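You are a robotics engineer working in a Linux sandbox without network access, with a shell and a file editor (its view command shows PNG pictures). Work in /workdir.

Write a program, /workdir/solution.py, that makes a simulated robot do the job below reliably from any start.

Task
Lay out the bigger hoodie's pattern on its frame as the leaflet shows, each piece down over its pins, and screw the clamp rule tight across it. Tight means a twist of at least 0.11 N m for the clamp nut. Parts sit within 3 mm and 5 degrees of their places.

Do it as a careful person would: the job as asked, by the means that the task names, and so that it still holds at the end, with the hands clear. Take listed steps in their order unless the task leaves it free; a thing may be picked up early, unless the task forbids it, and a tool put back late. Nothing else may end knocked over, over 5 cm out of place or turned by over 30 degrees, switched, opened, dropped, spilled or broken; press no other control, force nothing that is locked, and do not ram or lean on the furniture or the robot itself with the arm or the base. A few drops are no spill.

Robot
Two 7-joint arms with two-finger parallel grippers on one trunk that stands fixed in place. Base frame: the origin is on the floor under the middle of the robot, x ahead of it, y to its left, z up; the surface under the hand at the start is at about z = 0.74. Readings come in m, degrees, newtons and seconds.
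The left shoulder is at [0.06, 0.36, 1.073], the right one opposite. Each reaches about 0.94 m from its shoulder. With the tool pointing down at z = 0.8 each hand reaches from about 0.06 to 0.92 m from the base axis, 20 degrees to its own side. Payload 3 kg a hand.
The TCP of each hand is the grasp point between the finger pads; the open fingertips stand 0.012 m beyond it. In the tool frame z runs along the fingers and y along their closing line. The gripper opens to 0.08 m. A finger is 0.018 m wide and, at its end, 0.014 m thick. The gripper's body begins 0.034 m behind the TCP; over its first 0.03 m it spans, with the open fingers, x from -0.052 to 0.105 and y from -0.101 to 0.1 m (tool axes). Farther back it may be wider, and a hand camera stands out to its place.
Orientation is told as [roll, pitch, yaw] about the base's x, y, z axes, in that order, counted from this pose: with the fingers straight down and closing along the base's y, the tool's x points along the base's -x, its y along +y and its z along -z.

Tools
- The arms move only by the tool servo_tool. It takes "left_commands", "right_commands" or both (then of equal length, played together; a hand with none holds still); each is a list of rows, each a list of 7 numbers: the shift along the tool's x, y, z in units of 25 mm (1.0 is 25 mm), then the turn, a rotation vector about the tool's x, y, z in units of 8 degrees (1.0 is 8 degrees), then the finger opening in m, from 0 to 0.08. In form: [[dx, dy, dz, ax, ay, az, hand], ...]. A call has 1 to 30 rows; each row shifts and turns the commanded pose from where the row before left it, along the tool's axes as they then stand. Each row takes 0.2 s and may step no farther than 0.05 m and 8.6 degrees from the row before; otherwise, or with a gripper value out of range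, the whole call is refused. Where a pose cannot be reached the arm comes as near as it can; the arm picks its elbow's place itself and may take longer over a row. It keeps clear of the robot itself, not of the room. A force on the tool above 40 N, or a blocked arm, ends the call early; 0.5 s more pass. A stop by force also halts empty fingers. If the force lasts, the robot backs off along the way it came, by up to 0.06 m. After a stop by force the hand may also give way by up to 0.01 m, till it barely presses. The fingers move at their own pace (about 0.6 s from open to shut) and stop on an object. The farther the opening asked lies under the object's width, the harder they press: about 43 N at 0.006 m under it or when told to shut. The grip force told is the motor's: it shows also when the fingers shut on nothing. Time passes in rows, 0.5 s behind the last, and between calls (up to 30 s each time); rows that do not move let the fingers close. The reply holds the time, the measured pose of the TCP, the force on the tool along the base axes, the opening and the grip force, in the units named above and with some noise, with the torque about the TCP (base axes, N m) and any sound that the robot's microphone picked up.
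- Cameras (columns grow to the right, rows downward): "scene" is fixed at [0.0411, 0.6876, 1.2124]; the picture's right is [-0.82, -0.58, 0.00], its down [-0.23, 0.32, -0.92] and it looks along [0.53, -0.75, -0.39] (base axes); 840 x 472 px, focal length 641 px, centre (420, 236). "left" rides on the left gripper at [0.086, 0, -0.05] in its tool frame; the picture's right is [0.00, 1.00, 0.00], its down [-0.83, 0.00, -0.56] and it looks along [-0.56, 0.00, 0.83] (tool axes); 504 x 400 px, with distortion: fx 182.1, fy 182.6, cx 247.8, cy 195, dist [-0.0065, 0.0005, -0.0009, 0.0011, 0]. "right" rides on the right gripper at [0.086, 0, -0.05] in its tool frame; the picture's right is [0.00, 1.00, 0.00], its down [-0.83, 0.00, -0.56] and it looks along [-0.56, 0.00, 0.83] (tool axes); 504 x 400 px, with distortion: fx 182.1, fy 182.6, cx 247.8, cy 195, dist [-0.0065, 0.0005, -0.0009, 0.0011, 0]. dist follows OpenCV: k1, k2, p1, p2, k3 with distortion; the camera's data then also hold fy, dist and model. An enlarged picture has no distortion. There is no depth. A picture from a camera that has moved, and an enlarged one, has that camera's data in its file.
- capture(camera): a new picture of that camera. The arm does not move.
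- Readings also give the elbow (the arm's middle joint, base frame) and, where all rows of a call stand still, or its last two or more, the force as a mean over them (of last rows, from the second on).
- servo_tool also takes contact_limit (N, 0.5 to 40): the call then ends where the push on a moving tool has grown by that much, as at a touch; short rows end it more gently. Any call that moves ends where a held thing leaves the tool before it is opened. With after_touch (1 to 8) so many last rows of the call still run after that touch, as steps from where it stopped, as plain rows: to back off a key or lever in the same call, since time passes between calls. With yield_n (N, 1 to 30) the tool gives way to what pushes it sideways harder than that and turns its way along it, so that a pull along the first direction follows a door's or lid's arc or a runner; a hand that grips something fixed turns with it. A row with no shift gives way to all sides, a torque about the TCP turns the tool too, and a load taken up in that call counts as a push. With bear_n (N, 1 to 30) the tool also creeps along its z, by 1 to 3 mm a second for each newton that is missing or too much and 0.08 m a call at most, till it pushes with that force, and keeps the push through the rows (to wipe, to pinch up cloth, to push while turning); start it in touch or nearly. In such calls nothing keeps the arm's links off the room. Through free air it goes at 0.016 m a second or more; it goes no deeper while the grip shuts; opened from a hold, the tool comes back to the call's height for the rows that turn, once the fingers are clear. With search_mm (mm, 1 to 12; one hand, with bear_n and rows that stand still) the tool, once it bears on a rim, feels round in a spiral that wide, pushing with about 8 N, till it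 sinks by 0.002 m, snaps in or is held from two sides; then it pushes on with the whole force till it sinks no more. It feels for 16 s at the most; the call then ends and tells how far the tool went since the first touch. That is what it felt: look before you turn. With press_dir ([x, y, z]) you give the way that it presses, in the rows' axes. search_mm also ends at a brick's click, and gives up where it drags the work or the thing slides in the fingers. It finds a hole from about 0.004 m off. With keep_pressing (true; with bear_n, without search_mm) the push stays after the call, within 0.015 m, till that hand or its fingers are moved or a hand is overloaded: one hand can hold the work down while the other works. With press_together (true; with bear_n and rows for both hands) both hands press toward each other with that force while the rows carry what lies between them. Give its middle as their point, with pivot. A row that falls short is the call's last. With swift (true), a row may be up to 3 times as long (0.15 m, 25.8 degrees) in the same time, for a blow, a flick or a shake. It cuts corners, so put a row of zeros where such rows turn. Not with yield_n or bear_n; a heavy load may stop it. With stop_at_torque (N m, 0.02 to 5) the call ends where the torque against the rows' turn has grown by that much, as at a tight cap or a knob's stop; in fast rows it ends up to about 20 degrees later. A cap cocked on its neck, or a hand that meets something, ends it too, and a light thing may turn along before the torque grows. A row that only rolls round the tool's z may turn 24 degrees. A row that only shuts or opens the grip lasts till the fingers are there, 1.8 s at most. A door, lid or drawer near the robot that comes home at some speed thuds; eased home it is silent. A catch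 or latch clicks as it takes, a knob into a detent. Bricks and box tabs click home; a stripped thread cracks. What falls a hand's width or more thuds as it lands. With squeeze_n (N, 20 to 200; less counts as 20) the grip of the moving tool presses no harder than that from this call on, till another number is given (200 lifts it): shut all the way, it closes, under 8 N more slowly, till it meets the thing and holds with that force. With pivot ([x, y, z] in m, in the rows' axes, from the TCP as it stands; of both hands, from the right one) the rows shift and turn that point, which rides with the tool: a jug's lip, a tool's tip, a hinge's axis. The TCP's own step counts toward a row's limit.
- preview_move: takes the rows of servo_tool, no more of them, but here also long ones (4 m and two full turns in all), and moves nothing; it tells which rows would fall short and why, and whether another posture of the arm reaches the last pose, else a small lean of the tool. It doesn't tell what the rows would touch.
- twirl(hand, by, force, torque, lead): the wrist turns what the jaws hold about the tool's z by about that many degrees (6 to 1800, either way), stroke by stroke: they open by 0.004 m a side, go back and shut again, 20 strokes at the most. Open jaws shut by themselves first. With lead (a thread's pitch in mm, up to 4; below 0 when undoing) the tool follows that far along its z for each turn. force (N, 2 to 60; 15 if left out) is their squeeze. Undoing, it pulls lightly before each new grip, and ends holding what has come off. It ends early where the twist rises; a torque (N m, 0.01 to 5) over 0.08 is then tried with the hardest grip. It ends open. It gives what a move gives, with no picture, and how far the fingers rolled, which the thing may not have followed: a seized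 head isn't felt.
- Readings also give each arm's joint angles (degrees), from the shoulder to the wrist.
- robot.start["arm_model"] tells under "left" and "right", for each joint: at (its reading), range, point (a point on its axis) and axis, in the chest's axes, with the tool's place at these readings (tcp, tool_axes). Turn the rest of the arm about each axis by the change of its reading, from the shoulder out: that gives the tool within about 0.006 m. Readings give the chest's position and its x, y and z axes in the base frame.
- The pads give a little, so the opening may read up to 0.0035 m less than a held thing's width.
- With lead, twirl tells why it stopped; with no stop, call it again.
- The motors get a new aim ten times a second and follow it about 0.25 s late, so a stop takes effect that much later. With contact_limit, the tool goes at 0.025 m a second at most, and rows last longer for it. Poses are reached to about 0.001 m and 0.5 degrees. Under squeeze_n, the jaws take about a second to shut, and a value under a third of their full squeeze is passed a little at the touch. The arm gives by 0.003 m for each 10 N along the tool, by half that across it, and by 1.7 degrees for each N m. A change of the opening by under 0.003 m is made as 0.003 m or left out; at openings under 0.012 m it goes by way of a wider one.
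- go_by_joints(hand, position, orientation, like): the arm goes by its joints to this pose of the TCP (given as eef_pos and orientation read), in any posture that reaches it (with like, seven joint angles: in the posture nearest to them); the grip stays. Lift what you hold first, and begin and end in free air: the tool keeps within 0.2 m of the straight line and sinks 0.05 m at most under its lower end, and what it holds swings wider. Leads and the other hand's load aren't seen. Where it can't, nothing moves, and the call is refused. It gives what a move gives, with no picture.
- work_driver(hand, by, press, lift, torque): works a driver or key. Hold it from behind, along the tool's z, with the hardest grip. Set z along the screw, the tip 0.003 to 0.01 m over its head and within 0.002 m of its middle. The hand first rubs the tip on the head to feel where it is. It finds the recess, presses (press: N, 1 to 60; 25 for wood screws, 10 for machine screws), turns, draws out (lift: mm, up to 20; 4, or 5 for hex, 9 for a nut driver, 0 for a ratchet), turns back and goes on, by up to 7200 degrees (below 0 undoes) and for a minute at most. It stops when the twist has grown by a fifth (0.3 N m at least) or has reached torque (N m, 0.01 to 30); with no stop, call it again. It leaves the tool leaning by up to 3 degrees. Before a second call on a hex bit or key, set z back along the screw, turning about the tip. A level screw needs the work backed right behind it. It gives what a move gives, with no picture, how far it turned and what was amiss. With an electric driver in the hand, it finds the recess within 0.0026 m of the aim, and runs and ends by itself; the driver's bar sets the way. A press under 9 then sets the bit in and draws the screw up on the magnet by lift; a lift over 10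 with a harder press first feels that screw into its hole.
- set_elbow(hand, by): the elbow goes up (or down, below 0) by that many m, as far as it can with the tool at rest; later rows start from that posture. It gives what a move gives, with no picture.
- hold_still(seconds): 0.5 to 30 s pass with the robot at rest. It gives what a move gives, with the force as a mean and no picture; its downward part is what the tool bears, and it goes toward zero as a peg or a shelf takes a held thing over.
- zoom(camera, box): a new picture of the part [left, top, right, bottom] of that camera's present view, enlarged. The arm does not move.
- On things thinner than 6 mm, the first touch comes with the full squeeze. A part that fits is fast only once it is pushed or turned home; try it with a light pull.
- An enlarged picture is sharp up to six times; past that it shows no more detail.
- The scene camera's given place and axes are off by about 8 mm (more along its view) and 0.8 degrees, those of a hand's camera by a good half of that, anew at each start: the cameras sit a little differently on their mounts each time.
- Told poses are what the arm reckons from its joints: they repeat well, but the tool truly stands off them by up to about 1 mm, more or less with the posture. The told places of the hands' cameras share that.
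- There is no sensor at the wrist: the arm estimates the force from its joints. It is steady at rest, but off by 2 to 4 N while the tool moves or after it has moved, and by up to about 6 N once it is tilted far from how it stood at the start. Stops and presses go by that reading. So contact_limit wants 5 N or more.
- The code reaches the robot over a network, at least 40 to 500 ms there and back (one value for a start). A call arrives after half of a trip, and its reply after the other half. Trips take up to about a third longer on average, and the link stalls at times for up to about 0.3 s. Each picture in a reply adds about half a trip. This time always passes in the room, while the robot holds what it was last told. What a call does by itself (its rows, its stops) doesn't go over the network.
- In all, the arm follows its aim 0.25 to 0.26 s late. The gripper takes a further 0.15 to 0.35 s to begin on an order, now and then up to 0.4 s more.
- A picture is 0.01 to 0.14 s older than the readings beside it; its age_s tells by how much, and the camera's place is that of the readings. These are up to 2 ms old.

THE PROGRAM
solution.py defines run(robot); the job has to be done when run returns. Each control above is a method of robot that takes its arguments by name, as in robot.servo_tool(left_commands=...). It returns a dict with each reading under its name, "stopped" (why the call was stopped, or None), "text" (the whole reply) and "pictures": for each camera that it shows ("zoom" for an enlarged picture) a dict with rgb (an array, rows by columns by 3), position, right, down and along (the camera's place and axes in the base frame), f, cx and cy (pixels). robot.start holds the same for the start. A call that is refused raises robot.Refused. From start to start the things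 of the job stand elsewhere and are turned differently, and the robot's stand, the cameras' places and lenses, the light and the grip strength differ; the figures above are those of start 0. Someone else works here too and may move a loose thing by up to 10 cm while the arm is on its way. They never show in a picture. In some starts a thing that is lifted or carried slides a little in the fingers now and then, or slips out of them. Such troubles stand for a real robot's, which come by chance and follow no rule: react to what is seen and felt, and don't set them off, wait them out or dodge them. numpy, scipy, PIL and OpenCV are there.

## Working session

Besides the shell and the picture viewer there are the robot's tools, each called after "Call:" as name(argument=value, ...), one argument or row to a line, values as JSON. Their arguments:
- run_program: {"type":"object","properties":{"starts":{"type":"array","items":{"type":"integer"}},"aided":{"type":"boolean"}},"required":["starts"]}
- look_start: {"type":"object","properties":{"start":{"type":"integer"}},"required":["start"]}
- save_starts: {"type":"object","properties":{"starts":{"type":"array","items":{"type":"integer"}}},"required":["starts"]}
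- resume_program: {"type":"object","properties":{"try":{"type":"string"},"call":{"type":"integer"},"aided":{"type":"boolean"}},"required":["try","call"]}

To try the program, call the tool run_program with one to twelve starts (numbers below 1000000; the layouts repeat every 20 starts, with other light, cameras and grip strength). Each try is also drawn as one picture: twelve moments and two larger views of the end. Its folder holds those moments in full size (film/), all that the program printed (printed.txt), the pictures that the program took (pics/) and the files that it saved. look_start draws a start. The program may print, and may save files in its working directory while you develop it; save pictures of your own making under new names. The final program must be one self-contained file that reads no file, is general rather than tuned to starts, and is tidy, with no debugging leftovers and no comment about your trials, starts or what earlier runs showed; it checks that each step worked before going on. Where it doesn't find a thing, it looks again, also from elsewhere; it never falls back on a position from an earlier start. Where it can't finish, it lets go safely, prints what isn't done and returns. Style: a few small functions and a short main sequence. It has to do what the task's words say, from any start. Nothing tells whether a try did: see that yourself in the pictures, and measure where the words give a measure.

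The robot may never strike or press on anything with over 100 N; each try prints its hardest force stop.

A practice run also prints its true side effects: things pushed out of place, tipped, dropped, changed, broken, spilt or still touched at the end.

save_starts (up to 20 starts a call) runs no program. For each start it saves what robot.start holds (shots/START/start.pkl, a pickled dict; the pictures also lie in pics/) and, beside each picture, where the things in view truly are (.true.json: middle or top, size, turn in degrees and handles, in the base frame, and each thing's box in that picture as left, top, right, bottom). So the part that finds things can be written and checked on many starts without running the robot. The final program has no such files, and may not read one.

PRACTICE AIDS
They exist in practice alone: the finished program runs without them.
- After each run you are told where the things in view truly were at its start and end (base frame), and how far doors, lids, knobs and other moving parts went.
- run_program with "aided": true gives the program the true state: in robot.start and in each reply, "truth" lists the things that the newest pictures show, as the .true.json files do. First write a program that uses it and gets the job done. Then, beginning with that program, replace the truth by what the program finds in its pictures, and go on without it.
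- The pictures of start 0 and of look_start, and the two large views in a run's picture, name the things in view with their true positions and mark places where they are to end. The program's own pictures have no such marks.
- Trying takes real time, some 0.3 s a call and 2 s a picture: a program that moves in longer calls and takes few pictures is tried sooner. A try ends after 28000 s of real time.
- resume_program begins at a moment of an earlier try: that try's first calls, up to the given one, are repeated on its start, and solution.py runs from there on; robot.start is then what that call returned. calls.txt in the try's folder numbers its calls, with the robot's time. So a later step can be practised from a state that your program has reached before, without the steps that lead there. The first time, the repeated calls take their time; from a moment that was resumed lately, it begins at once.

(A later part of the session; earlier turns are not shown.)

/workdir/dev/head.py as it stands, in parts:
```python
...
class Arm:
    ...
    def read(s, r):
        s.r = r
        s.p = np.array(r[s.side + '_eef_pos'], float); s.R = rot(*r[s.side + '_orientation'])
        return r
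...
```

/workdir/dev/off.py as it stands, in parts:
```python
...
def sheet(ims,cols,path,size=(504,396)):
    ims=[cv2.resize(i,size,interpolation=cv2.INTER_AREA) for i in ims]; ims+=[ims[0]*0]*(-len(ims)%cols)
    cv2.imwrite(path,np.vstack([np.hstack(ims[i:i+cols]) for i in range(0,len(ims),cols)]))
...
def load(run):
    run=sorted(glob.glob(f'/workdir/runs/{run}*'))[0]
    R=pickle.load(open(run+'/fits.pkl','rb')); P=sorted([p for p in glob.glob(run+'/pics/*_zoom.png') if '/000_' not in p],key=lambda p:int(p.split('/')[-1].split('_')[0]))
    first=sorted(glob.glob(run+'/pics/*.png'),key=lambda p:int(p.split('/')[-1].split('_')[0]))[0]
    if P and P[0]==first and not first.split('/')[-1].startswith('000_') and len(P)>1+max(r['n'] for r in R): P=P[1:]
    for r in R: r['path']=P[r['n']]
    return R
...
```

```bash
cd /workdir && cat dev/p5_job.py dev/p9_log.py dev/off.py
```

```text
# ---------------------------------------------------------------- choosing grips

@dataclass
class Plan:
    cost: float
    arm: Arm
    poses: list                                 # of the tool, where it takes the part or lets it go
    hold: Hold = None
    grip: np.ndarray = None                     # the tool's pose in the part's axes
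    seating: np.ndarray = None                  # the part's pose on the frame; None if it is only to be set aside


def grips(hold, leans=(0,), depth=6):
    """Tool poses, in the part's axes, with the fingertips so many mm past the middle of a hold."""
    tool = pose((0, 0, TIP - depth * MM)) @ DOWN
    return [hold.T @ pose(angles=(0, lean, yaw)) @ tool for lean in leans for yaw in range(0, 360, hold.step)]


def backed(T, by):
    return T @ pose((0, 0, -by))


def crowding(bench, T, opening, obstacles):
    """What it costs to bring the hand to a pose, by how near it comes to things; infinite where it would touch."""
    hand = placed(T, hand_solids(opening) + [CAMERA])
    near = gaps(hand, obstacles)
    soft = np.clip(1 - gaps(hand, bench.cloth) / 0.01, 0, None).sum() if bench.cloth else 0
    return np.inf if near.min() < MM else ((MM / near) ** 2).sum() + soft / 2


def first_reachable(bench, plans):
    """The cheapest plan that its arm can follow, or None."""
    plans = sorted((plan for plan in plans if plan.cost < 15), key=lambda plan: plan.cost)[:500]
    while plans:
        best = plans[0]
        bench.make_room(best.arm)
        if best.arm.reaches([goal for T in best.poses for goal in (backed(T, HOVER), T, backed(T, HOVER))]):
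            log('  plan', best.cost, best.arm.side, [best.arm.angles(T) for T in best.poses])
            return best
        plans = [plan for plan in plans
                 if plan.arm is not best.arm or not all(within(A, B, 25, 15) for A, B in zip(plan.poses, best.poses))]
    return None


def free_grips(bench, part, hold, failed, **options):
    """(cost, arm, grip) of the ways to take a part at a hold; those like the ones that failed cost more."""
    around = bench.obstacles(but=part) + part.solids()
    for grip in grips(hold, **options):
        T = part.T @ grip
        if tilt_of(T @ DOWN) < LEAN and (cost := crowding(bench, T, hold.width + 9 * MM, around)) < 10:
            for arm in bench.arms:
                yield cost + arm.strain(T) + sum(arm is a and within(T, tried, 15, 25) for a, tried in failed), arm, grip


def righted(model, held):
    """The tool's axes in which a held part stands as upright on a floor as the hand allows."""
    turn = Rotation.align_vectors([[0, 0, 1]], [(DOWN @ held)[:3, 2]])[0].as_rotvec()
    hand = np.vstack([solid.points for solid in hand_solids(0.03) + [CAMERA]])
    for share in np.linspace(1, 0, 41):
        T = twist(np.r_[0, 0, 0, turn * share]) @ DOWN
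        if tilt_of(T @ DOWN) < LEAN and lowest(T, hand) > lowest(T @ held, model.points) + 2.5 * MM:
            break
    return T


def plan_laying(bench, part, seat, failed):
    """How to take a part by its handle straight to its seat, or None."""
    hold, others, plans = part.model.holds[0], bench.obstacles(but=part), []
    for cost, arm, grip in free_grips(bench, part, hold, failed):
        for seating in twins(part.model, seat):
            goal = bench.frame @ seating @ grip
            total = cost + crowding(bench, goal, hold.width + 6 * MM, others) + arm.strain(goal)
            plans.append(Plan(total, arm, [part.T @ grip, goal], hold, grip, seating))
    return first_reachable(bench, plans)


def plan_shifting(bench, part, failed):
    """How to take a part that is hemmed in or overturned, so as to right it in a better place, or None."""
    plans = []
    for hold, depth in product(part.model.holds, (6, 4, 2)):
        for cost, arm, grip in free_grips(bench, part, hold, failed, leans=range(-170, 181, 10), depth=depth):
            askew = tilt_of(righted(part.model, inv(grip)) @ inv(grip))
            total = cost + (askew / 35) ** 2 + tilt_of(grip @ DOWN) / 200 + (6 - depth) / 4
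            plans.append(Plan(total, arm, [part.T @ grip], hold, grip))
    return first_reachable(bench, plans)


# ---------------------------------------------------------------- handling the parts

def pick(bench, arm, part, hold, grip):
    """Takes a part and lifts it; tells whether it is in the fingers."""
    arm.opening, view = hold.width + 9 * MM, None
    for stand_off, tolerance in [(1.5 * HOVER, 10), (6 * MM, 4)]:
        expected, goal = part.T, backed(part.T @ grip, stand_off)
        if view is None:
            there = bench.travel(arm, goal)
        else:
            there = arm.move(backed(goal, 15 * MM)) and arm.move(goal, step=4 * MM, contact_limit=12)
        if not (there and (view := bench.track(arm, part, view)) and within(part.T, expected, tolerance, 10)):
            return False
    arm.settle(part.T @ grip, contact_limit=12)
    if not within(arm.T, part.T @ grip, 1.5, 1.5):
        return False
    arm.load, arm.held, arm.span = part, inv(arm.T) @ part.T, hold.width
    arm.held[1, 3] *= part.model is not CLAMP_RULE
    arm.range = np.linalg.norm((inv(arm.mount @ arm.correction) @ arm.held)[:3, 3])
    arm.set_opening(0)
    log('  width', arm.width / MM, arm.reply[arm.side + '_grip_force'])
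    return holds(arm) and arm.move(raised(arm.aim, 15 * MM), step=5 * MM)


def holds(arm):
    return arm.load is not None and 0.7 * arm.span - MM < arm.width < arm.span + 2.5 * MM


def measure_load(arm):
    """Measures how the part sits in the fingers; tells whether it is still there."""
    part, guess = arm.load, arm.T @ arm.held
    view = arm.look(guess[:3, 3], part.model.radius + 0.01)
    # The rule's ends are out of sight, so the picture tells neither its distance nor its place along its length.
    doubt, trust = ((2, 0.02, 2, 0.02, 5, 1), 0) if part.model is CLAMP_RULE else ((2, 5), 0.5)
    T, quality = best_fit(part.model, [guess], [view], doubt, (2, 4, 7))
    ray = T[:3, 3] - view.T[:3, 3]
    log('  held', quality, untwist(inv(guess) @ T) * UNITS, (inv(arm.T) @ T)[:3, 3] / MM, (np.linalg.norm(ray) - arm.range) / MM)
    if quality > 0.55:
        part.T = pose(ray * (arm.range / np.linalg.norm(ray) - 1) * (1 - trust)) @ T
        arm.held = inv(arm.T) @ part.T
    return quality > 0.55 and holds(arm)


def let_go(arm):
    """Opens the fingers a little and draws the hand back."""
    if arm.load:
        arm.load.T = arm.T @ arm.held
        arm.set_opening(arm.span + 6 * MM)
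    arm.load = None
    arm.move(backed(arm.aim, HOVER), step=0.015)


def align(bench, arm, target, tolerance):
    """Brings the held part to a pose in the frame's axes, watching both; tells whether it is there."""
    part = arm.load
    for _ in range(4):
        arm.settle(bench.frame @ target @ inv(arm.held))
        if not (measure_load(arm) and bench.track_frame(arm, part.solids())):
            return False
        miss = np.abs(carry(inv(bench.frame) @ part.T, part.model.points) - carry(target, part.model.points)).max(0)
        log('  miss', miss / MM)
        if miss[:2].max() < tolerance:
            return True
    return miss[:2].max() < 2 * tolerance


def put(bench, arm, seat):
    """Carries the held part to its seat and lowers it over its pins or studs; tells whether it went down."""
    def above_seat():
        return (inv(bench.frame @ seat) @ arm.T @ arm.held)[2, 3]

    hover, height = raised(seat, HOVER), (STUD if seat[2, 3] else PIN) - seat[2, 3] + 3 * MM
    if not (bench.travel(arm, bench.frame @ hover @ inv(arm.held)) and align(bench, arm, hover, 4 * MM)):
        return False
    for _ in range(3):
        if not align(bench, arm, raised(seat, height), 0.7 * MM):
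            return False
        above = arm.aim
        if not arm.move(raised(above, -height), step=1.5 * MM, contact_limit=9) and holds(arm) and above_seat() > MM:
            arm.feel_down()
        log('  down', untwist(inv(bench.frame @ seat) @ arm.T @ arm.held) * UNITS, arm.reply[arm.side + '_ft_force'])
        if above_seat() < 2 * MM:
            return True
        arm.move(above, step=5 * MM)
    return False


def free_spots(bench, things, near):
    """The roomiest spots on the mat or the table; of those with room enough, the ones near a place."""
    grid = product(np.arange(-0.17, 0.07, 0.02), np.arange(-0.42, 0.43, 0.02), [-BOARD])
    spots = carry(bench.site, np.array(list(grid)))
    room = np.min([solid.distances(spots + (0, 0, 3 * MM)).max(1) for solid in things], axis=0)
    return spots[np.argsort(np.linalg.norm(spots - near, axis=1) / 20 - np.minimum(room, 0.07))[:60]]


def set_aside(bench, arm):
    """Lowers the held part onto a free spot, as upright as the hand can hold it."""
    model, obstacles, things = arm.load.model, bench.obstacles(but=arm.load), bench.solids(but=arm.load) + bench.cloth
    upright, plans = righted(model, arm.held) @ pose(-arm.held[:3, 3]) @ arm.held, []
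    for spot, yaw in product(free_spots(bench, things, arm.T[:3, 3]), range(0, 360, 45)):
        T = pose(spot, (0, 0, yaw)) @ upright
        floors = bench.floors(carry(T, model.shapes[1] * 1.3))
        T = raised(T, floors.max() - lowest(T, model.points))
        goal = T @ inv(arm.held)
        if gaps(placed(T, model.solids), things).min() > 4 * MM:
            cost = crowding(bench, goal, arm.span + 6 * MM, obstacles) + arm.strain(goal) + np.ptp(floors) / (4 * MM)
            plans.append(Plan(cost, arm, [goal]))
    if plan := first_reachable(bench, plans):
        bench.travel(arm, raised(plan.poses[0], 8 * MM))
    arm.move(raised(arm.aim, -bench.clearance(model, arm.T @ arm.held) - MM), step=1.5 * MM, contact_limit=7)


def carry_out(bench, part, plan):
    """Moves a part as planned and looks at it; tells whether it was seen, and whether it lies on its seat."""
    arm = plan.arm
    down = pick(bench, arm, part, plan.hold, plan.grip) and plan.seating is not None and put(bench, arm, plan.seating)
    if not down and holds(arm):
        set_aside(bench, arm)
    let_go(arm)
    view = bench.track(arm, part)
    if tilt_of(arm.T @ DOWN) > 20:
        bench.reset(arm)
    if not (down and bench.track_frame(arm, part.solids()) or bench.track_frame(bench.overlook(bench.frame[:3, 3]))):
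        bench.find_frame(arm)
    if down: log('  lies', untwist(inv(bench.frame @ plan.seating) @ part.T) * UNITS)
    seen = view is not None
    return seen, seen and down and view.shows(part.T, bench.frame @ plan.seating, 2, 8 if part.model is CLAMP_NUT else 3)


def lay(bench, model, seat):
    """Lays the nearest part of a kind on its seat, trying other grips and looking for it anew until it lies there."""
    failed = []
    for attempt in range(14):
        parts = [part for part in bench.loose if part.model is model]
        part = min(parts, key=lambda part: np.linalg.norm((part.T - bench.frame @ seat)[:3, 3]))
        log(model.name, arm_time(bench))
        plan = plan_laying(bench, part, seat, failed) or plan_shifting(bench, part, failed)
        if plan is None:
            bench.find_again(part, 0.1)
            for arm in bench.arms:
                bench.reset(arm)
            continue
        failed.append((plan.arm, plan.poses[0]))
        seen, seated = carry_out(bench, part, plan)
        if seated:
            bench.loose.remove(part)
            bench.laid.append(Part(model, plan.seating))
            return
        if not seen or attempt > 1:
            bench.find_again(part, 0.1 * (attempt > 1))
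    raise Stuck(f"the {model.name} is not laid")


# ---------------------------------------------------------------- clamping

def measure_nut(bench, arm, nut):
    """Measures how high a nut sits on its stud; tells whether it was seen there."""
    bench.track_frame(arm)
    guess = bench.frame @ nut.T
    view = arm.look(guess[:3, 3] + (0, 0, NUT / 2), 0.02)
    T, quality = best_fit(CLAMP_NUT, [raised(guess, rise * MM) for rise in (-2, 0, 2, 4, 6)], [view], (2, 3))
    eye, spot = carry(inv(bench.frame), np.array([view.T[:3, 3], T[:3, 3]]))
    ray = spot - eye
    spot = eye + ray * ((nut.T[:3, 3] - eye)[:2] @ ray[:2]) / (ray[:2] @ ray[:2])
    log('  nut', quality, (spot - nut.T[:3, 3]) / MM, 'gap', (spot[2] - PLATE - RULE) / MM, untwist(inv(guess) @ T) * UNITS)
    if seen := quality > 0.6 and np.linalg.norm((spot - nut.T[:3, 3])[:2]) < 2 * MM:
        nut.T = raised(nut.T, spot[2] - nut.T[2, 3])
    return seen


def turn_nut(bench, nut, gap=None):
    """Screws a nut down to a gap above the rule or, given none, until it is tight; gives the turns made."""
    arm, hold = bench.arms[int(nut.T[1, 3] < 0)], CLAMP_NUT.holds[0]
    arm.opening, yaw, turned, tight = hold.width + 10 * MM, 25 - 65 * arm.sign, 0, False
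    for _ in range(10):
        grip = pose(angles=(0, 0, yaw - yaw_of(nut.T))) @ grips(hold)[0]
        if not (bench.travel(arm, backed(bench.frame @ nut.T @ grip, 20 * MM)) and measure_nut(bench, arm, nut)):
            yaw -= 15 * arm.sign
            continue
        height = nut.T[2, 3] - PLATE - RULE
        if tight and height < 2 * MM or gap and height < gap + 0.3 * MM:
            return turned
        arm.move(bench.frame @ nut.T @ grip, step=4 * MM, contact_limit=12)
        arm.settle(bench.frame @ nut.T @ grip, contact_limit=12)
        turns, tight = arm.twirl(np.clip((height - (gap or -PITCH)) / PITCH, 0.3, 3))
        nut.T, turned = raised(nut.T, -turns * PITCH), turned + turns
        arm.move(backed(arm.aim, 20 * MM))
    raise Stuck("a clamp nut does not go down on its stud")


def clamp(bench):
    """Tightens the nuts in turn until they give no more; one alone would lever the rule's far end up."""
    left, right = bench.laid[-2:]
    turn_nut(bench, left, gap=0.8 * MM)
    turn_nut(bench, right)
    checkpoint(bench, 'second tight')
    if not any(turn_nut(bench, nut) < 0.1 for nut in (left, right) * 3):
        raise Stuck("the clamp nuts do not stay tight")
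    checkpoint(bench, 'tight')


def withdraw(bench):
    """Puts down whatever a hand still holds and takes both hands clear."""
    for arm in bench.arms:
        with suppress(bench.robot.Refused):
            if holds(arm):
                set_aside(bench, arm)
                let_go(arm)
            bench.park(arm)


def run(robot):
    bench = Bench(robot)
    try:
        bench.survey()
        for model, seat in STEPS:
            checkpoint(bench, len(bench.laid))
            lay(bench, model, seat)
        checkpoint(bench, 'laid')
        clamp(bench)
        print("Done: the pattern is laid out and the clamp rule is screwed tight.")
    except Exception as trouble:
        log('TRACE', *__import__('traceback').format_exc().splitlines()[-7:])
        left = [f"lay the {model.name}" for model, _ in STEPS[len(bench.laid):]] + ["screw the clamp rule tight"]
        print(f"Stopped: {trouble}. Not done: {', '.join(left)}.")
    withdraw(bench)


import pickle
UNITS = np.repeat([1000, 180 / np.pi], 3)
KINDS = [FRAME] + list(dict.fromkeys(m for m, _ in STEPS)) + [BARE_BOARD]
RECORD, COUNT, CALLS, STATES = [], [0], [0], {}
def arm_time(bench): return max(a.reply['time_s'] for a in bench.arms)
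def log(*items):
    def show(v):
        if isinstance(v, (float, np.floating)): return f'{v:.2f}'
        if isinstance(v, np.ndarray): return '[' + ' '.join(f'{x:.1f}' for x in v.ravel()) + ']'
        if isinstance(v, list): return '(' + ' '.join(show(x) for x in v) + ')'
        return str(v)[:110]
    with open('log.txt', 'a') as f: f.write(f'{COUNT[0] - 1} ' + ' '.join(show(v) for v in items) + '\n')
def checkpoint(bench, name):
    parts = lambda ps: [(KINDS.index(p.model), p.T) for p in ps]
    STATES[CALLS[0]] = dict(frame=bench.frame, site=bench.site, ground=[s.points for s in bench.ground], cloth=[s.points for s in bench.cloth], loose=parts(bench.loose), laid=parts(bench.laid),
        arms=[dict(aim=a.aim, opening=a.opening, correction=a.correction, lens=a.lens, mount=a.mount, held=a.held, posture=a.posture, bias=a.bias, range=a.range, span=a.span, load=bench.loose.index(a.load) if a.load else None) for a in bench.arms])
    log('CHECKPOINT', name, 'call', CALLS[0])
def restore(robot, S):
    bench = Bench.__new__(Bench); bench.robot = robot; bench.frame = S['site']; bench.set_site(); bench.frame = S['frame']
    bench.ground, bench.cloth = ([Solid(p) for p in S[k]] for k in ('ground', 'cloth'))
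    bench.loose, bench.laid = ([Part(KINDS[k], T) for k, T in S[key]] for key in ('loose', 'laid'))
    robot.start.setdefault('pictures', {}); robot.start['arm_model'] = {s: dict(point=[[0.06, y, 0]]) for s, y in (('left', .36), ('right', -.36))}
    for side in ('left', 'right'):
        robot.start['pictures'][side] = dict(rgb=np.zeros((400, 504, 3), np.uint8), f=182, cx=250, cy=200, position=[0, 0, 0], right=[1, 0, 0], down=[0, 1, 0], along=[0, 0, 1])
    fresh = robot.hold_still(seconds=0.5)
    robot.start.update({k: v for k, v in fresh.items() if k != 'pictures'})
    bench.arms = [Arm(robot, side) for side in ('left', 'right')]
    for a, d in zip(bench.arms, S['arms']):
        a.__dict__.update(d); a.load = None if d['load'] is None else bench.loose[d['load']]
    return bench
class Counting:
    def __init__(self, robot): self.r = robot; self.start = robot.start; self.Refused = robot.Refused
    def __getattr__(self, name):
        f = getattr(self.r, name)
        def g(*a, **k):
            CALLS[0] += 1
            r = f(*a, **k)
            s = str(r.get('stopped'))
            if s != 'None' and name != 'twirl' and 'sank' not in s: log('  STOP', CALLS[0], s[15:125], s[125:200], *[np.array(r[q + '_ft_force']) for q in ('left', 'right') if q + '_ft_force' in r])
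            return r
        return g
_look, _fit, _run = Arm.look, fit, run
def look_(self, *a, **k):
    v = _look(self, *a, **k); v.number = COUNT[0]; COUNT[0] += 1
    v.extra = dict(tool=self.T, width=self.width, side=self.side, joints=self.reply[self.side + '_joint angles'], time=self.reply['time_s'], call=CALLS[0],
        blockers=[b.points.astype(np.float32) for b in v.blockers])
    return v
Arm.look = look_
def fit(model, guess, views, *a, **k):
    T, q = _fit(model, guess, views, *a, **k)
    for v in views:
        RECORD.append(dict(n=v.number, camT=v.T, f=v.f, middle=v.middle, kind=KINDS.index(model), guess=guess, T=T, q=q, args=a, ns=[w.number for w in views], **v.extra))
    return T, q
def run(robot, main=None):
    try: (main or _run)(Counting(robot))
    except SystemExit: pass
    finally:
        pickle.dump(RECORD, open('fits.pkl', 'wb')); pickle.dump(STATES, open('states.pkl', 'wb'))
import sys,pickle,time,json,glob
import numpy as np
np.set_printoptions(precision=2,suppress=True,linewidth=170)
exec(open('/workdir/dev/p1_models.py').read()+open('/workdir/dev/p2_vision.py').read())
def mk(d,corr=np.eye(4)):
    T=d['camT']
    v=View(dict(position=T[:3,3],right=T[:3,0],down=T[:3,1],along=T[:3,2],f=d['f'],cx=d['middle'][0]+.5,cy=d['middle'][1]+.5,rgb=d['rgb']),corr,placed(d['T'],hand_solids(d.get('width',0.08)))); v.d=d
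    return v
def draw(view,items,scale=1):
    im=cv2.resize(view.rgb[...,::-1],None,fx=scale,fy=scale,interpolation=cv2.INTER_CUBIC)
    for m,T in items:
        P,n,k=outlines(m,T,view.T[:3,3],view.project,5); P=carry(T,P); P=P[~hidden(view.T[:3,3],P,view.blockers)]
        for u in view.project(P):
            if np.abs(u).max()<3000: cv2.circle(im,tuple(int(v) for v in np.round(((u+.5)*scale-.5)*16)),10,(0,0,255),-1,cv2.LINE_AA,4)
    return im
def sheet(ims,cols,path,size=(504,396)):
    ims=[cv2.resize(i,size,interpolation=cv2.INTER_AREA) for i in ims]; ims+=[ims[0]*0]*(-len(ims)%cols)
    cv2.imwrite(path,np.vstack([np.hstack(ims[i:i+cols]) for i in range(0,len(ims),cols)]))
def ang(T): return Rotation.from_matrix(T[:3,:3]).as_euler('xyz',degrees=True)
def truth(s):
    T={}
    for c in ['scene','left','right']:
        for t in json.load(open(f'/workdir/shots/{s%20}/pics/000_{c}.true.json'))['things']: T[(t['name'],tuple(t['centre']))]=t
    return list(T.values())
KINDS=[FRAME]+list(dict.fromkeys(m for m,_ in STEPS))+[BARE_BOARD]
def load(run):
    run=sorted(glob.glob(f'/workdir/runs/{run}*'))[0]
    R=pickle.load(open(run+'/fits.pkl','rb')); P=sorted([p for p in glob.glob(run+'/pics/*_zoom.png') if '/000_' not in p],key=lambda p:int(p.split('/')[-1].split('_')[0]))
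    first=sorted(glob.glob(run+'/pics/*.png'),key=lambda p:int(p.split('/')[-1].split('_')[0]))[0]
    if P and P[0]==first and not first.split('/')[-1].startswith('000_') and len(P)>1+max(r['n'] for r in R): P=P[1:]
    for r in R: r['path']=P[r['n']]
    return R
def vw(r):
    T=r['camT']
    return View(dict(position=T[:3,3],right=T[:3,0],down=T[:3,1],along=T[:3,2],f=r['f'],cx=r['middle'][0]+.5,cy=r['middle'][1]+.5,rgb=cv2.imread(r['path'])[...,::-1]),np.eye(4),[Solid(p.astype(float)) for p in r['blockers']])
def show(run,ns,cols=2,scale=1.6):
    R=load(run); ims=[]
    for n in ns:
        rs=[r for r in R if r['n']==n]
        ims.append(draw(vw(rs[-1]),[(KINDS[rs[-1]['kind']],rs[-1]['T'])],scale))
    sheet(ims,cols,'/workdir/tmp/a.png',ims[0].shape[1::-1])
from scipy.optimize import least_squares
def geofit(make,geo,pairs,reaches=(8,6,4,3,2.5,2.5),prior=0.3,free=(1,1,1,1,1,1)):
    """pairs: lists of (view, T) per object instance. make(geo)->Model"""
    geo=np.array(geo,float); g0=geo.copy(); per=np.zeros((len(pairs),6)); free=np.array(free)
    for reach in reaches:
        m=make(geo); rows=[]
        for i,vs in enumerate(pairs):
            for v,T0 in vs:
                T=T0@twist(per[i]); eye=v.T[:3,3]
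                P,n,k=outlines(m,T,eye,v.project,3); px=v.project(carry(T,P)); keep=v.covers(px)&~hidden(eye,carry(T,P),v.blockers)
                tw=P*(1,1,-1)+(0,0,m.face); keep&=(k!=1)|(np.abs(((v.project(carry(T,tw))-px)*n).sum(1))>2*reach+1)
                if keep.sum()<10: continue
                P,n,k,px=P[keep],n[keep],k[keep],px[keep]; d,c=nearest_edges(v,px,n,reach)
                # barycentric carry: nearest two shape vertices
                J=[]
                idx=[]
                for p,kk in zip(P,k):
                    S=m.shapes[kk]; h=cv2.convexHull(v.project(carry(T,S)).astype(np.float32),returnPoints=False)[:,0]; a,b=S[h],S[np.roll(h,-1)]
                    t=np.clip(((p-a)*(b-a)).sum(1)/(((b-a)**2).sum(1)+1e-15),0,1); j=np.linalg.norm(a+(b-a)*t[:,None]-p,axis=1).argmin(); off=sum(len(s) for s in m.shapes[:kk]); idx.append((off+h[j],off+np.roll(h,-1)[j],t[j]))
                idx=np.array(idx); rows.append((i,v,T0,idx[:,0].astype(int),idx[:,1].astype(int),idx[:,2:],n,px+d[:,None]*n,c))
        M=6*len(pairs)
        def res(z):
            S=np.vstack(make(z[M:]).shapes); Z=z[:M].reshape(-1,6)
            return np.concatenate([((v.project(carry(T0@twist(Z[i]*MM),S[a]*(1-t)+S[b]*t))-q)*n).sum(1)*c for i,v,T0,a,b,t,n,q,c in rows]+[(z[M:]-g0)*prior,(Z*(1-free)*100+Z*0.01).ravel()])
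        r=least_squares(res,np.r_[per.ravel()/MM,geo],loss='cauchy',f_scale=max(.5,reach/4),max_nfev=8,diff_step=None)
        per=r.x[:M].reshape(-1,6)*MM; geo=r.x[M:]
    return geo,per,np.median(abs(r.fun))
```

```bash
cd /workdir && ls runs/033_start60 && grep -n "CHECKPOINT\|STOP\|move failed\|unwound\|frame .*\[.*\]" runs/033_start60/log.txt | awk '{print}' | grep -v " frame " | head -80; grep -n "frame" runs/033_start60/log.txt | awk '{ if ($5<0.8) print}' | head -20
```

```text
calls.txt
film
film.png
fits.pkl
log.txt
pics
printed.txt
solution.py
states.pkl
33:63 CHECKPOINT 0 call 126
50:71 CHECKPOINT 1 call 154
63:77   STOP 177 6 (right hand): the force on the tool changed by as much as was asked; the commanded pose now lies on the row' s line, as far along as the tool got [0.0 1.3 -0.1] [-1.6 -0.5 0.0]
64:77 move failed right True [-2.8 -0.8 -9.4 0.0 -0.3 -0.0] (3.00 47.40 28.00 98.10 -29.90 40.80 -14.50)
70:79 CHECKPOINT 2 call 182
87:87 CHECKPOINT 3 call 209
104:95 CHECKPOINT 4 call 236
124:105 CHECKPOINT 5 call 269
147:117 CHECKPOINT 6 call 313
164:125 CHECKPOINT 7 call 343
184:135 CHECKPOINT 8 call 370
201:143 CHECKPOINT 9 call 395
218:151 CHECKPOINT 10 call 417
235:159 CHECKPOINT 11 call 446
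251:167   STOP 470 6 (right hand): the force on the tool changed by as much as was asked; the commanded pose now lies on the row' s line, as far along as the tool got [-1.0 1.2 -0.8] [0.4 0.2 -0.7]
252:167 move failed right True [-0.8 0.1 -7.6 0.2 0.0 0.0] (8.20 32.10 16.40 121.10 -18.30 29.40 -11.50)
258:169 CHECKPOINT 12 call 475
278:179 CHECKPOINT 13 call 505
295:187 CHECKPOINT 14 call 527
315:197 CHECKPOINT 15 call 560
335:207 CHECKPOINT 16 call 586
352:215 CHECKPOINT 17 call 612
368:223 CHECKPOINT 18 call 636
391:236 CHECKPOINT laid call 680
411:250 CHECKPOINT second tight call 737
422:258 CHECKPOINT tight call 764
```

```bash
cd /workdir && sed -n 100,260p runs/033_start60/log.txt | cut -c1-170; cat > dev/t35.py <<'E'
exec(open('/workdir/dev/off.py').read())
R=load('033_start60')
ns=sorted({r['n'] for r in R if r['kind']==0 and r['n']>=112})
print(ns)
E
python3 dev/t35.py
```

```text
93   down [0.2 -0.5 0.1 -0.1 -0.0 -0.2] (-0.10 0.60 0.60)
94   track 0.73 [-2.3 -1.5 2.2 0.9 0.4 0.2]
95   frame 1.00 0.93 [-0.3 0.0 -0.1 0.0 0.1 0.0]
95   lies [-1.8 -2.0 2.3 0.7 0.3 -0.0]
95 CHECKPOINT 4 call 236
95 front 334.90
95   plan 0.55 left ([-0.4 -0.5 -36.0] [-0.1 0.1 -39.8])
96   track 0.99 [0.1 0.1 0.9 0.5 0.5 -0.1]
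97   track 0.97 [-0.0 0.0 -0.2 0.0 -0.1 -0.0]
97   both  0.98 [0.1 -0.1 -0.2 -0.1 -0.2 0.0]
97   width 11.90 36.20
98   held 0.92 [0.6 -0.2 -0.3 0.3 0.1 -0.1] [-0.3 0.3 22.5] 0.26
99   frame 1.00 0.86 [1.0 -0.6 0.2 0.1 -0.1 -0.3]
99   miss [0.3 0.7 0.6]
100   held 0.92 [-0.1 0.1 -0.4 -0.2 0.1 -0.0] [-0.2 0.3 22.4] 0.09
101   frame 1.00 0.89 [0.1 -0.0 0.0 0.0 -0.0 0.0]
101   miss [0.7 0.3 0.4]
102   held 0.89 [0.0 0.3 0.0 -0.0 -0.0 0.0] [-0.2 0.3 22.4] 0.10
103   frame 1.00 0.91 [-0.1 0.1 -0.1 -0.0 0.0 -0.0]
103   miss [0.1 0.5 0.5]
103   down [0.4 -0.1 0.7 0.1 -0.3 -0.2] (-1.00 1.30 0.40)
104   track 0.68 [-0.6 1.1 0.6 -1.2 1.0 -0.3]
105   frame 1.00 0.92 [0.0 0.1 -0.0 -0.0 0.0 -0.0]
105   lies [-0.2 1.0 1.4 -1.1 0.7 -0.4]
105 CHECKPOINT 5 call 269
105 hood half 377.10
105   plan 1.05 right ([-0.1 0.1 30.1] [0.2 -0.0 49.9])
106   track 0.98 [0.1 -0.2 0.4 -0.1 0.2 0.1]
107   track 0.93 [0.4 0.1 -0.2 0.2 -0.2 0.0]
107   both  0.91 [0.1 0.0 -0.0 0.1 0.2 0.2]
107   width 11.30 36.00
108   held 0.92 [0.1 0.6 -0.6 -0.9 -0.2 -0.3] [-1.0 -0.1 23.7] 1.03
109   frame 1.00 0.87 [-0.4 -0.4 0.2 0.0 -0.1 0.3]
109   miss [0.9 1.0 1.5]
110   held 0.80 [-0.2 0.3 -0.1 0.7 0.1 -0.0] [-0.8 -0.1 23.4] 0.66
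111   frame 1.00 0.88 [-0.2 0.3 -0.1 -0.0 0.0 0.0]
111   miss [0.2 0.8 0.3]
112   held 0.83 [0.6 -0.0 -0.3 -0.7 -0.0 -0.2] [-0.7 -0.1 23.4] 0.59
113   frame 1.00 0.85 [0.0 -0.0 -0.0 -0.0 -0.0 -0.1]
113   miss [0.1 1.0 0.2]
114   held 0.79 [0.0 0.5 -0.4 0.6 -0.1 0.0] [-0.8 -0.1 23.4] 0.68
115   frame 1.00 0.88 [0.1 0.0 0.0 -0.0 0.0 0.0]
115   miss [0.6 0.3 0.4]
115   down [-0.1 -0.1 0.4 0.6 -0.0 0.3] (-1.80 -1.10 3.90)
116   track 0.95 [-0.2 0.3 -0.4 -0.8 0.3 0.6]
117   frame 1.00 0.89 [-0.1 0.0 0.0 0.0 -0.1 -0.0]
117   lies [-0.3 0.3 -0.1 -0.2 0.3 1.0]
117 CHECKPOINT 6 call 313
117 hood half 428.80
117   plan 1.28 left ([0.0 0.1 -35.1] [0.1 0.0 -49.8])
118   track 0.98 [-0.2 0.0 0.1 -0.2 0.0 -0.1]
119   track 0.92 [0.1 -0.4 0.3 -0.7 0.1 -0.1]
119   both  0.90 [-0.2 0.3 0.6 0.5 0.4 -0.1]
119   width 11.90 35.80
120   held 0.91 [1.1 0.5 -0.6 1.3 -1.0 0.5] [-0.5 0.5 22.5] 0.45
121   frame 1.00 0.93 [0.8 0.3 -0.1 -0.0 0.1 -0.3]
121   miss [0.7 0.7 1.2]
122   held 0.90 [0.3 -0.7 0.2 -2.5 0.3 -0.3] [-0.9 0.3 22.7] 0.89
123   frame 1.00 0.86 [0.1 -0.1 0.2 0.0 0.1 0.0]
123   miss [0.3 0.6 1.3]
123   down [-0.5 -0.2 1.2 -2.3 0.1 -0.2] (-1.90 4.50 3.00)
124   track 0.89 [0.0 0.1 -1.1 2.5 -0.1 -0.4]
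125   frame 1.00 0.93 [-0.2 -0.1 -0.3 -0.1 -0.1 -0.0]
125   lies [-0.3 -0.0 0.2 0.2 0.1 -0.6]
125 CHECKPOINT 7 call 343
125 yoke 469.70
125   plan 0.89 left ([-0.1 0.1 -118.1] [-0.0 0.0 -110.1])
126   track 0.99 [0.1 -0.3 0.6 -0.1 -0.0 -0.0]
127   track 0.93 [-0.1 -0.0 -0.2 -0.2 0.2 -0.1]
127   both  0.97 [-0.1 -0.1 -0.2 -0.2 0.1 -0.0]
127   width 11.60 36.00
128   held 0.91 [0.4 -0.5 -0.2 0.9 -0.4 -0.0] [-0.5 0.3 22.3] 0.50
129   frame 1.00 0.85 [-0.1 -0.1 0.0 0.1 0.0 0.0]
129   miss [0.6 0.2 1.0]
130   held 0.88 [0.0 0.4 -0.2 0.4 0.7 -0.8] [-0.1 0.2 22.0] -0.07
131   frame 1.00 0.83 [-0.2 -0.1 -0.0 0.0 0.0 0.0]
131   miss [0.8 0.6 0.8]
132   held 0.90 [-0.4 0.3 -0.1 0.0 0.1 0.0] [-0.0 0.2 22.0] -0.09
133   frame 1.00 0.82 [0.2 0.2 0.0 -0.0 0.0 -0.0]
133   miss [0.3 0.3 0.7]
133   down [-0.3 0.5 0.9 0.0 -0.1 -0.1] (-1.60 1.50 4.50)
134   track 0.94 [0.1 -0.5 -0.4 -0.3 0.1 0.9]
135   frame 1.00 0.81 [-0.1 -0.3 0.1 -0.0 0.0 -0.0]
135   lies [-0.2 0.3 0.4 -0.3 -0.1 0.8]
135 CHECKPOINT 8 call 370
135 yoke 500.40
135   plan 0.88 right ([0.2 -0.2 122.2] [0.1 -0.1 109.9])
136   track 0.97 [-0.2 0.1 0.1 -0.3 -0.4 0.0]
137   track 0.94 [0.5 -0.0 -0.4 0.3 -0.1 0.2]
137   both  0.77 [-0.1 0.6 -1.0 0.9 0.8 0.5]
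137   width 11.60 35.80
138   held 0.94 [0.6 -0.0 0.2 -1.3 -0.6 -0.7] [0.4 -0.1 23.1] -0.44
139   frame 1.00 0.95 [-1.2 0.4 0.4 -0.1 -0.0 0.3]
139   miss [1.7 0.8 0.6]
140   held 0.88 [0.4 -0.6 0.8 -0.3 -0.5 0.4] [0.9 -0.1 22.5] -1.22
141   frame 1.00 0.96 [0.4 0.1 -0.2 -0.0 0.1 -0.0]
141   miss [0.3 0.4 1.3]
141   down [-0.1 -0.1 1.2 -0.8 -0.4 0.6] (-0.60 0.50 0.50)
142   track 0.97 [0.2 -0.5 -0.7 0.7 0.1 -0.8]
143   frame 1.00 0.94 [-0.3 -0.2 0.4 0.0 -0.1 0.0]
143   lies [0.3 -0.4 0.1 -0.1 -0.2 -0.3]
143 CHECKPOINT 9 call 395
143 hem band 536.20
143   plan 0.51 right ([-0.8 0.0 -0.4] [-0.0 0.0 0.2])
144   track 0.94 [-0.0 -0.1 -1.2 0.9 -1.7 0.6]
145   track 0.82 [0.0 -0.2 0.2 -0.1 -0.2 -0.2]
145   both  0.87 [-0.2 -0.1 0.3 -0.0 0.1 -0.0]
145   width 11.60 35.80
146   held 0.85 [0.4 -0.9 -1.0 -0.1 2.5 0.4] [-0.8 -0.5 23.5] 1.20
147   frame 1.00 0.87 [-0.2 -0.0 -0.9 0.2 -0.1 -0.0]
147   miss [1.0 0.5 1.6]
148   held 0.82 [0.6 0.2 0.4 0.0 -1.1 -0.0] [-0.7 -0.5 23.4] 1.06
149   frame 1.00 0.88 [0.2 0.3 0.2 -0.0 -0.1 0.0]
149   miss [0.6 0.0 0.6]
149   down [0.3 -0.1 1.0 0.0 -0.7 -0.1] (0.40 0.20 0.90)
150   track 0.88 [0.6 0.5 -0.6 -0.0 -0.1 -0.2]
151   frame 1.00 0.90 [0.2 0.1 -0.2 0.0 0.1 0.0]
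151   lies [0.7 0.4 0.4 0.0 -1.0 -0.3]
151 CHECKPOINT 10 call 417
151 side panel 563.10
151   plan 0.47 left ([0.2 0.2 -13.1] [0.1 -0.1 -9.8])
152   track 1.00 [-0.5 -0.0 0.4 -0.2 0.4 -0.1]
153   track 0.91 [0.1 0.0 -0.1 0.0 -0.1 -0.0]
153   both  0.95 [0.1 0.0 -0.1 0.1 -0.1 -0.0]
153   width 11.90 36.00
154   held 0.95 [1.2 0.5 -0.8 -0.2 0.1 0.3] [-0.9 0.3 23.3] 1.32
155   frame 1.00 0.89 [0.8 -0.2 -0.1 -0.1 0.2 -0.3]
155   miss [0.7 1.2 0.7]
156   held 0.95 [0.7 -0.3 -0.6 -0.4 0.1 0.1] [-0.9 0.2 23.3] 1.36
157   frame 1.00 0.84 [-0.0 -0.1 -0.1 0.0 -0.0 0.0]
157   miss [0.2 0.5 0.5]
157   down [0.7 -0.4 0.2 -0.6 -0.0 0.0] (-2.30 1.00 2.90)
158   track 0.93 [-0.6 0.3 0.4 0.3 0.4 -0.1]
159   frame 1.00 0.91 [-0.1 0.3 -0.1 0.0 0.0 -0.0]
159   lies [0.3 -0.3 0.7 -0.3 0.4 -0.1]
159 CHECKPOINT 11 call 446
159 side panel 600.90
159   plan 0.55 right ([0.1 -0.0 -77.6] [0.1 0.0 49.9])
160   track 0.98 [-0.4 -0.3 0.7 0.4 0.4 0.1]
161   track 0.92 [0.1 0.7 0.0 0.4 -0.3 0.1]
161   both  0.92 [-0.3 -0.4 0.8 -0.6 0.5 0.2]
161   width 11.30 36.00
162   held 0.78 [-0.2 0.5 0.5 -0.9 -0.1 0.1] [0.7 0.3 22.3] -1.14
163   frame 1.00 0.89 [-1.0 -0.2 0.5 -0.1 0.1 0.3]
163   miss [0.2 1.5 0.8]
164   held 0.89 [1.0 0.4 -0.4 0.8 0.2 0.2] [-0.8 -0.0 23.2] 0.55
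165   frame 1.00 0.89 [0.0 0.0 0.3 0.0 -0.0 0.0]
165   miss [0.9 0.5 0.4]
166   held 0.87 [0.3 0.3 -0.2 -0.2 0.1 0.0] [-0.6 -0.1 23.1] 0.42
167   frame 1.00 0.91 [0.1 -0.0 -0.2 0.0 -0.0 -0.0]
167   miss [0.1 0.3 0.4]
167   STOP 470 6 (right hand): the force on the tool changed by as much as was asked; the commanded pose now lies on the row' s line, as far along as the tool got [-1.0 1
167 move failed right True [-0.8 0.1 -7.6 0.2 0.0 0.0] (8.20 32.10 16.40 121.10 -18.30 29.40 -11.50)
167   felt stopped in row 5 (right hand): it sank and bears again, or is held from two sides; the commanded pose is now t 640.40 [1.1 0.3 7.6 -0.1 -0.5 0.8]
167   down [-0.4 -0.6 0.5 -0.3 -0.4 -1.0] (0.10 2.60 -0.80)
168   track 0.92 [-0.1 0.6 -0.4 0.2 0.6 1.3]
169   frame 1.00 0.88 [-0.2 0.2 -0.0 0.0 0.1 -0.0]
169   lies [-0.2 -0.2 0.1 -0.1 0.2 0.4]
169 CHECKPOINT 12 call 475
169 cuff 643.80
169   plan 0.63 left ([0.1 0.2 21.3] [-0.2 0.0 -89.8])
[113, 115, 117, 121, 123, 125, 129, 131, 133, 135, 139, 141, 143, 147, 149, 151, 155, 157, 159, 163, 165, 167, 169, 173, 175, 177, 179, 183, 185, 187, 191, 193, 195, 197, 201, 203, 205, 207, 211, 213, 215, 219, 221, 223, 226, 232, 234, 236, 237, 239, 241, 243, 245, 247, 249, 251, 253, 255, 257]
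```

```bash
cd /workdir && cat > dev/t35.py <<'E'
exec(open('/workdir/dev/off.py').read())
R=load('033_start60')
ims=[]
for n in [117,125,135,143,151,159,169,179,187,197,207,215]:
    r=[r for r in R if r['n']==n][-1]
    im=cv2.imread(r['path']); cv2.putText(im,str(n),(10,30),0,1,(0,0,255),2); ims.append(im)
sheet(ims,4,'/workdir/tmp/a.png',(480,380))
E
python3 dev/t35.py
```

```text
(no output)
```

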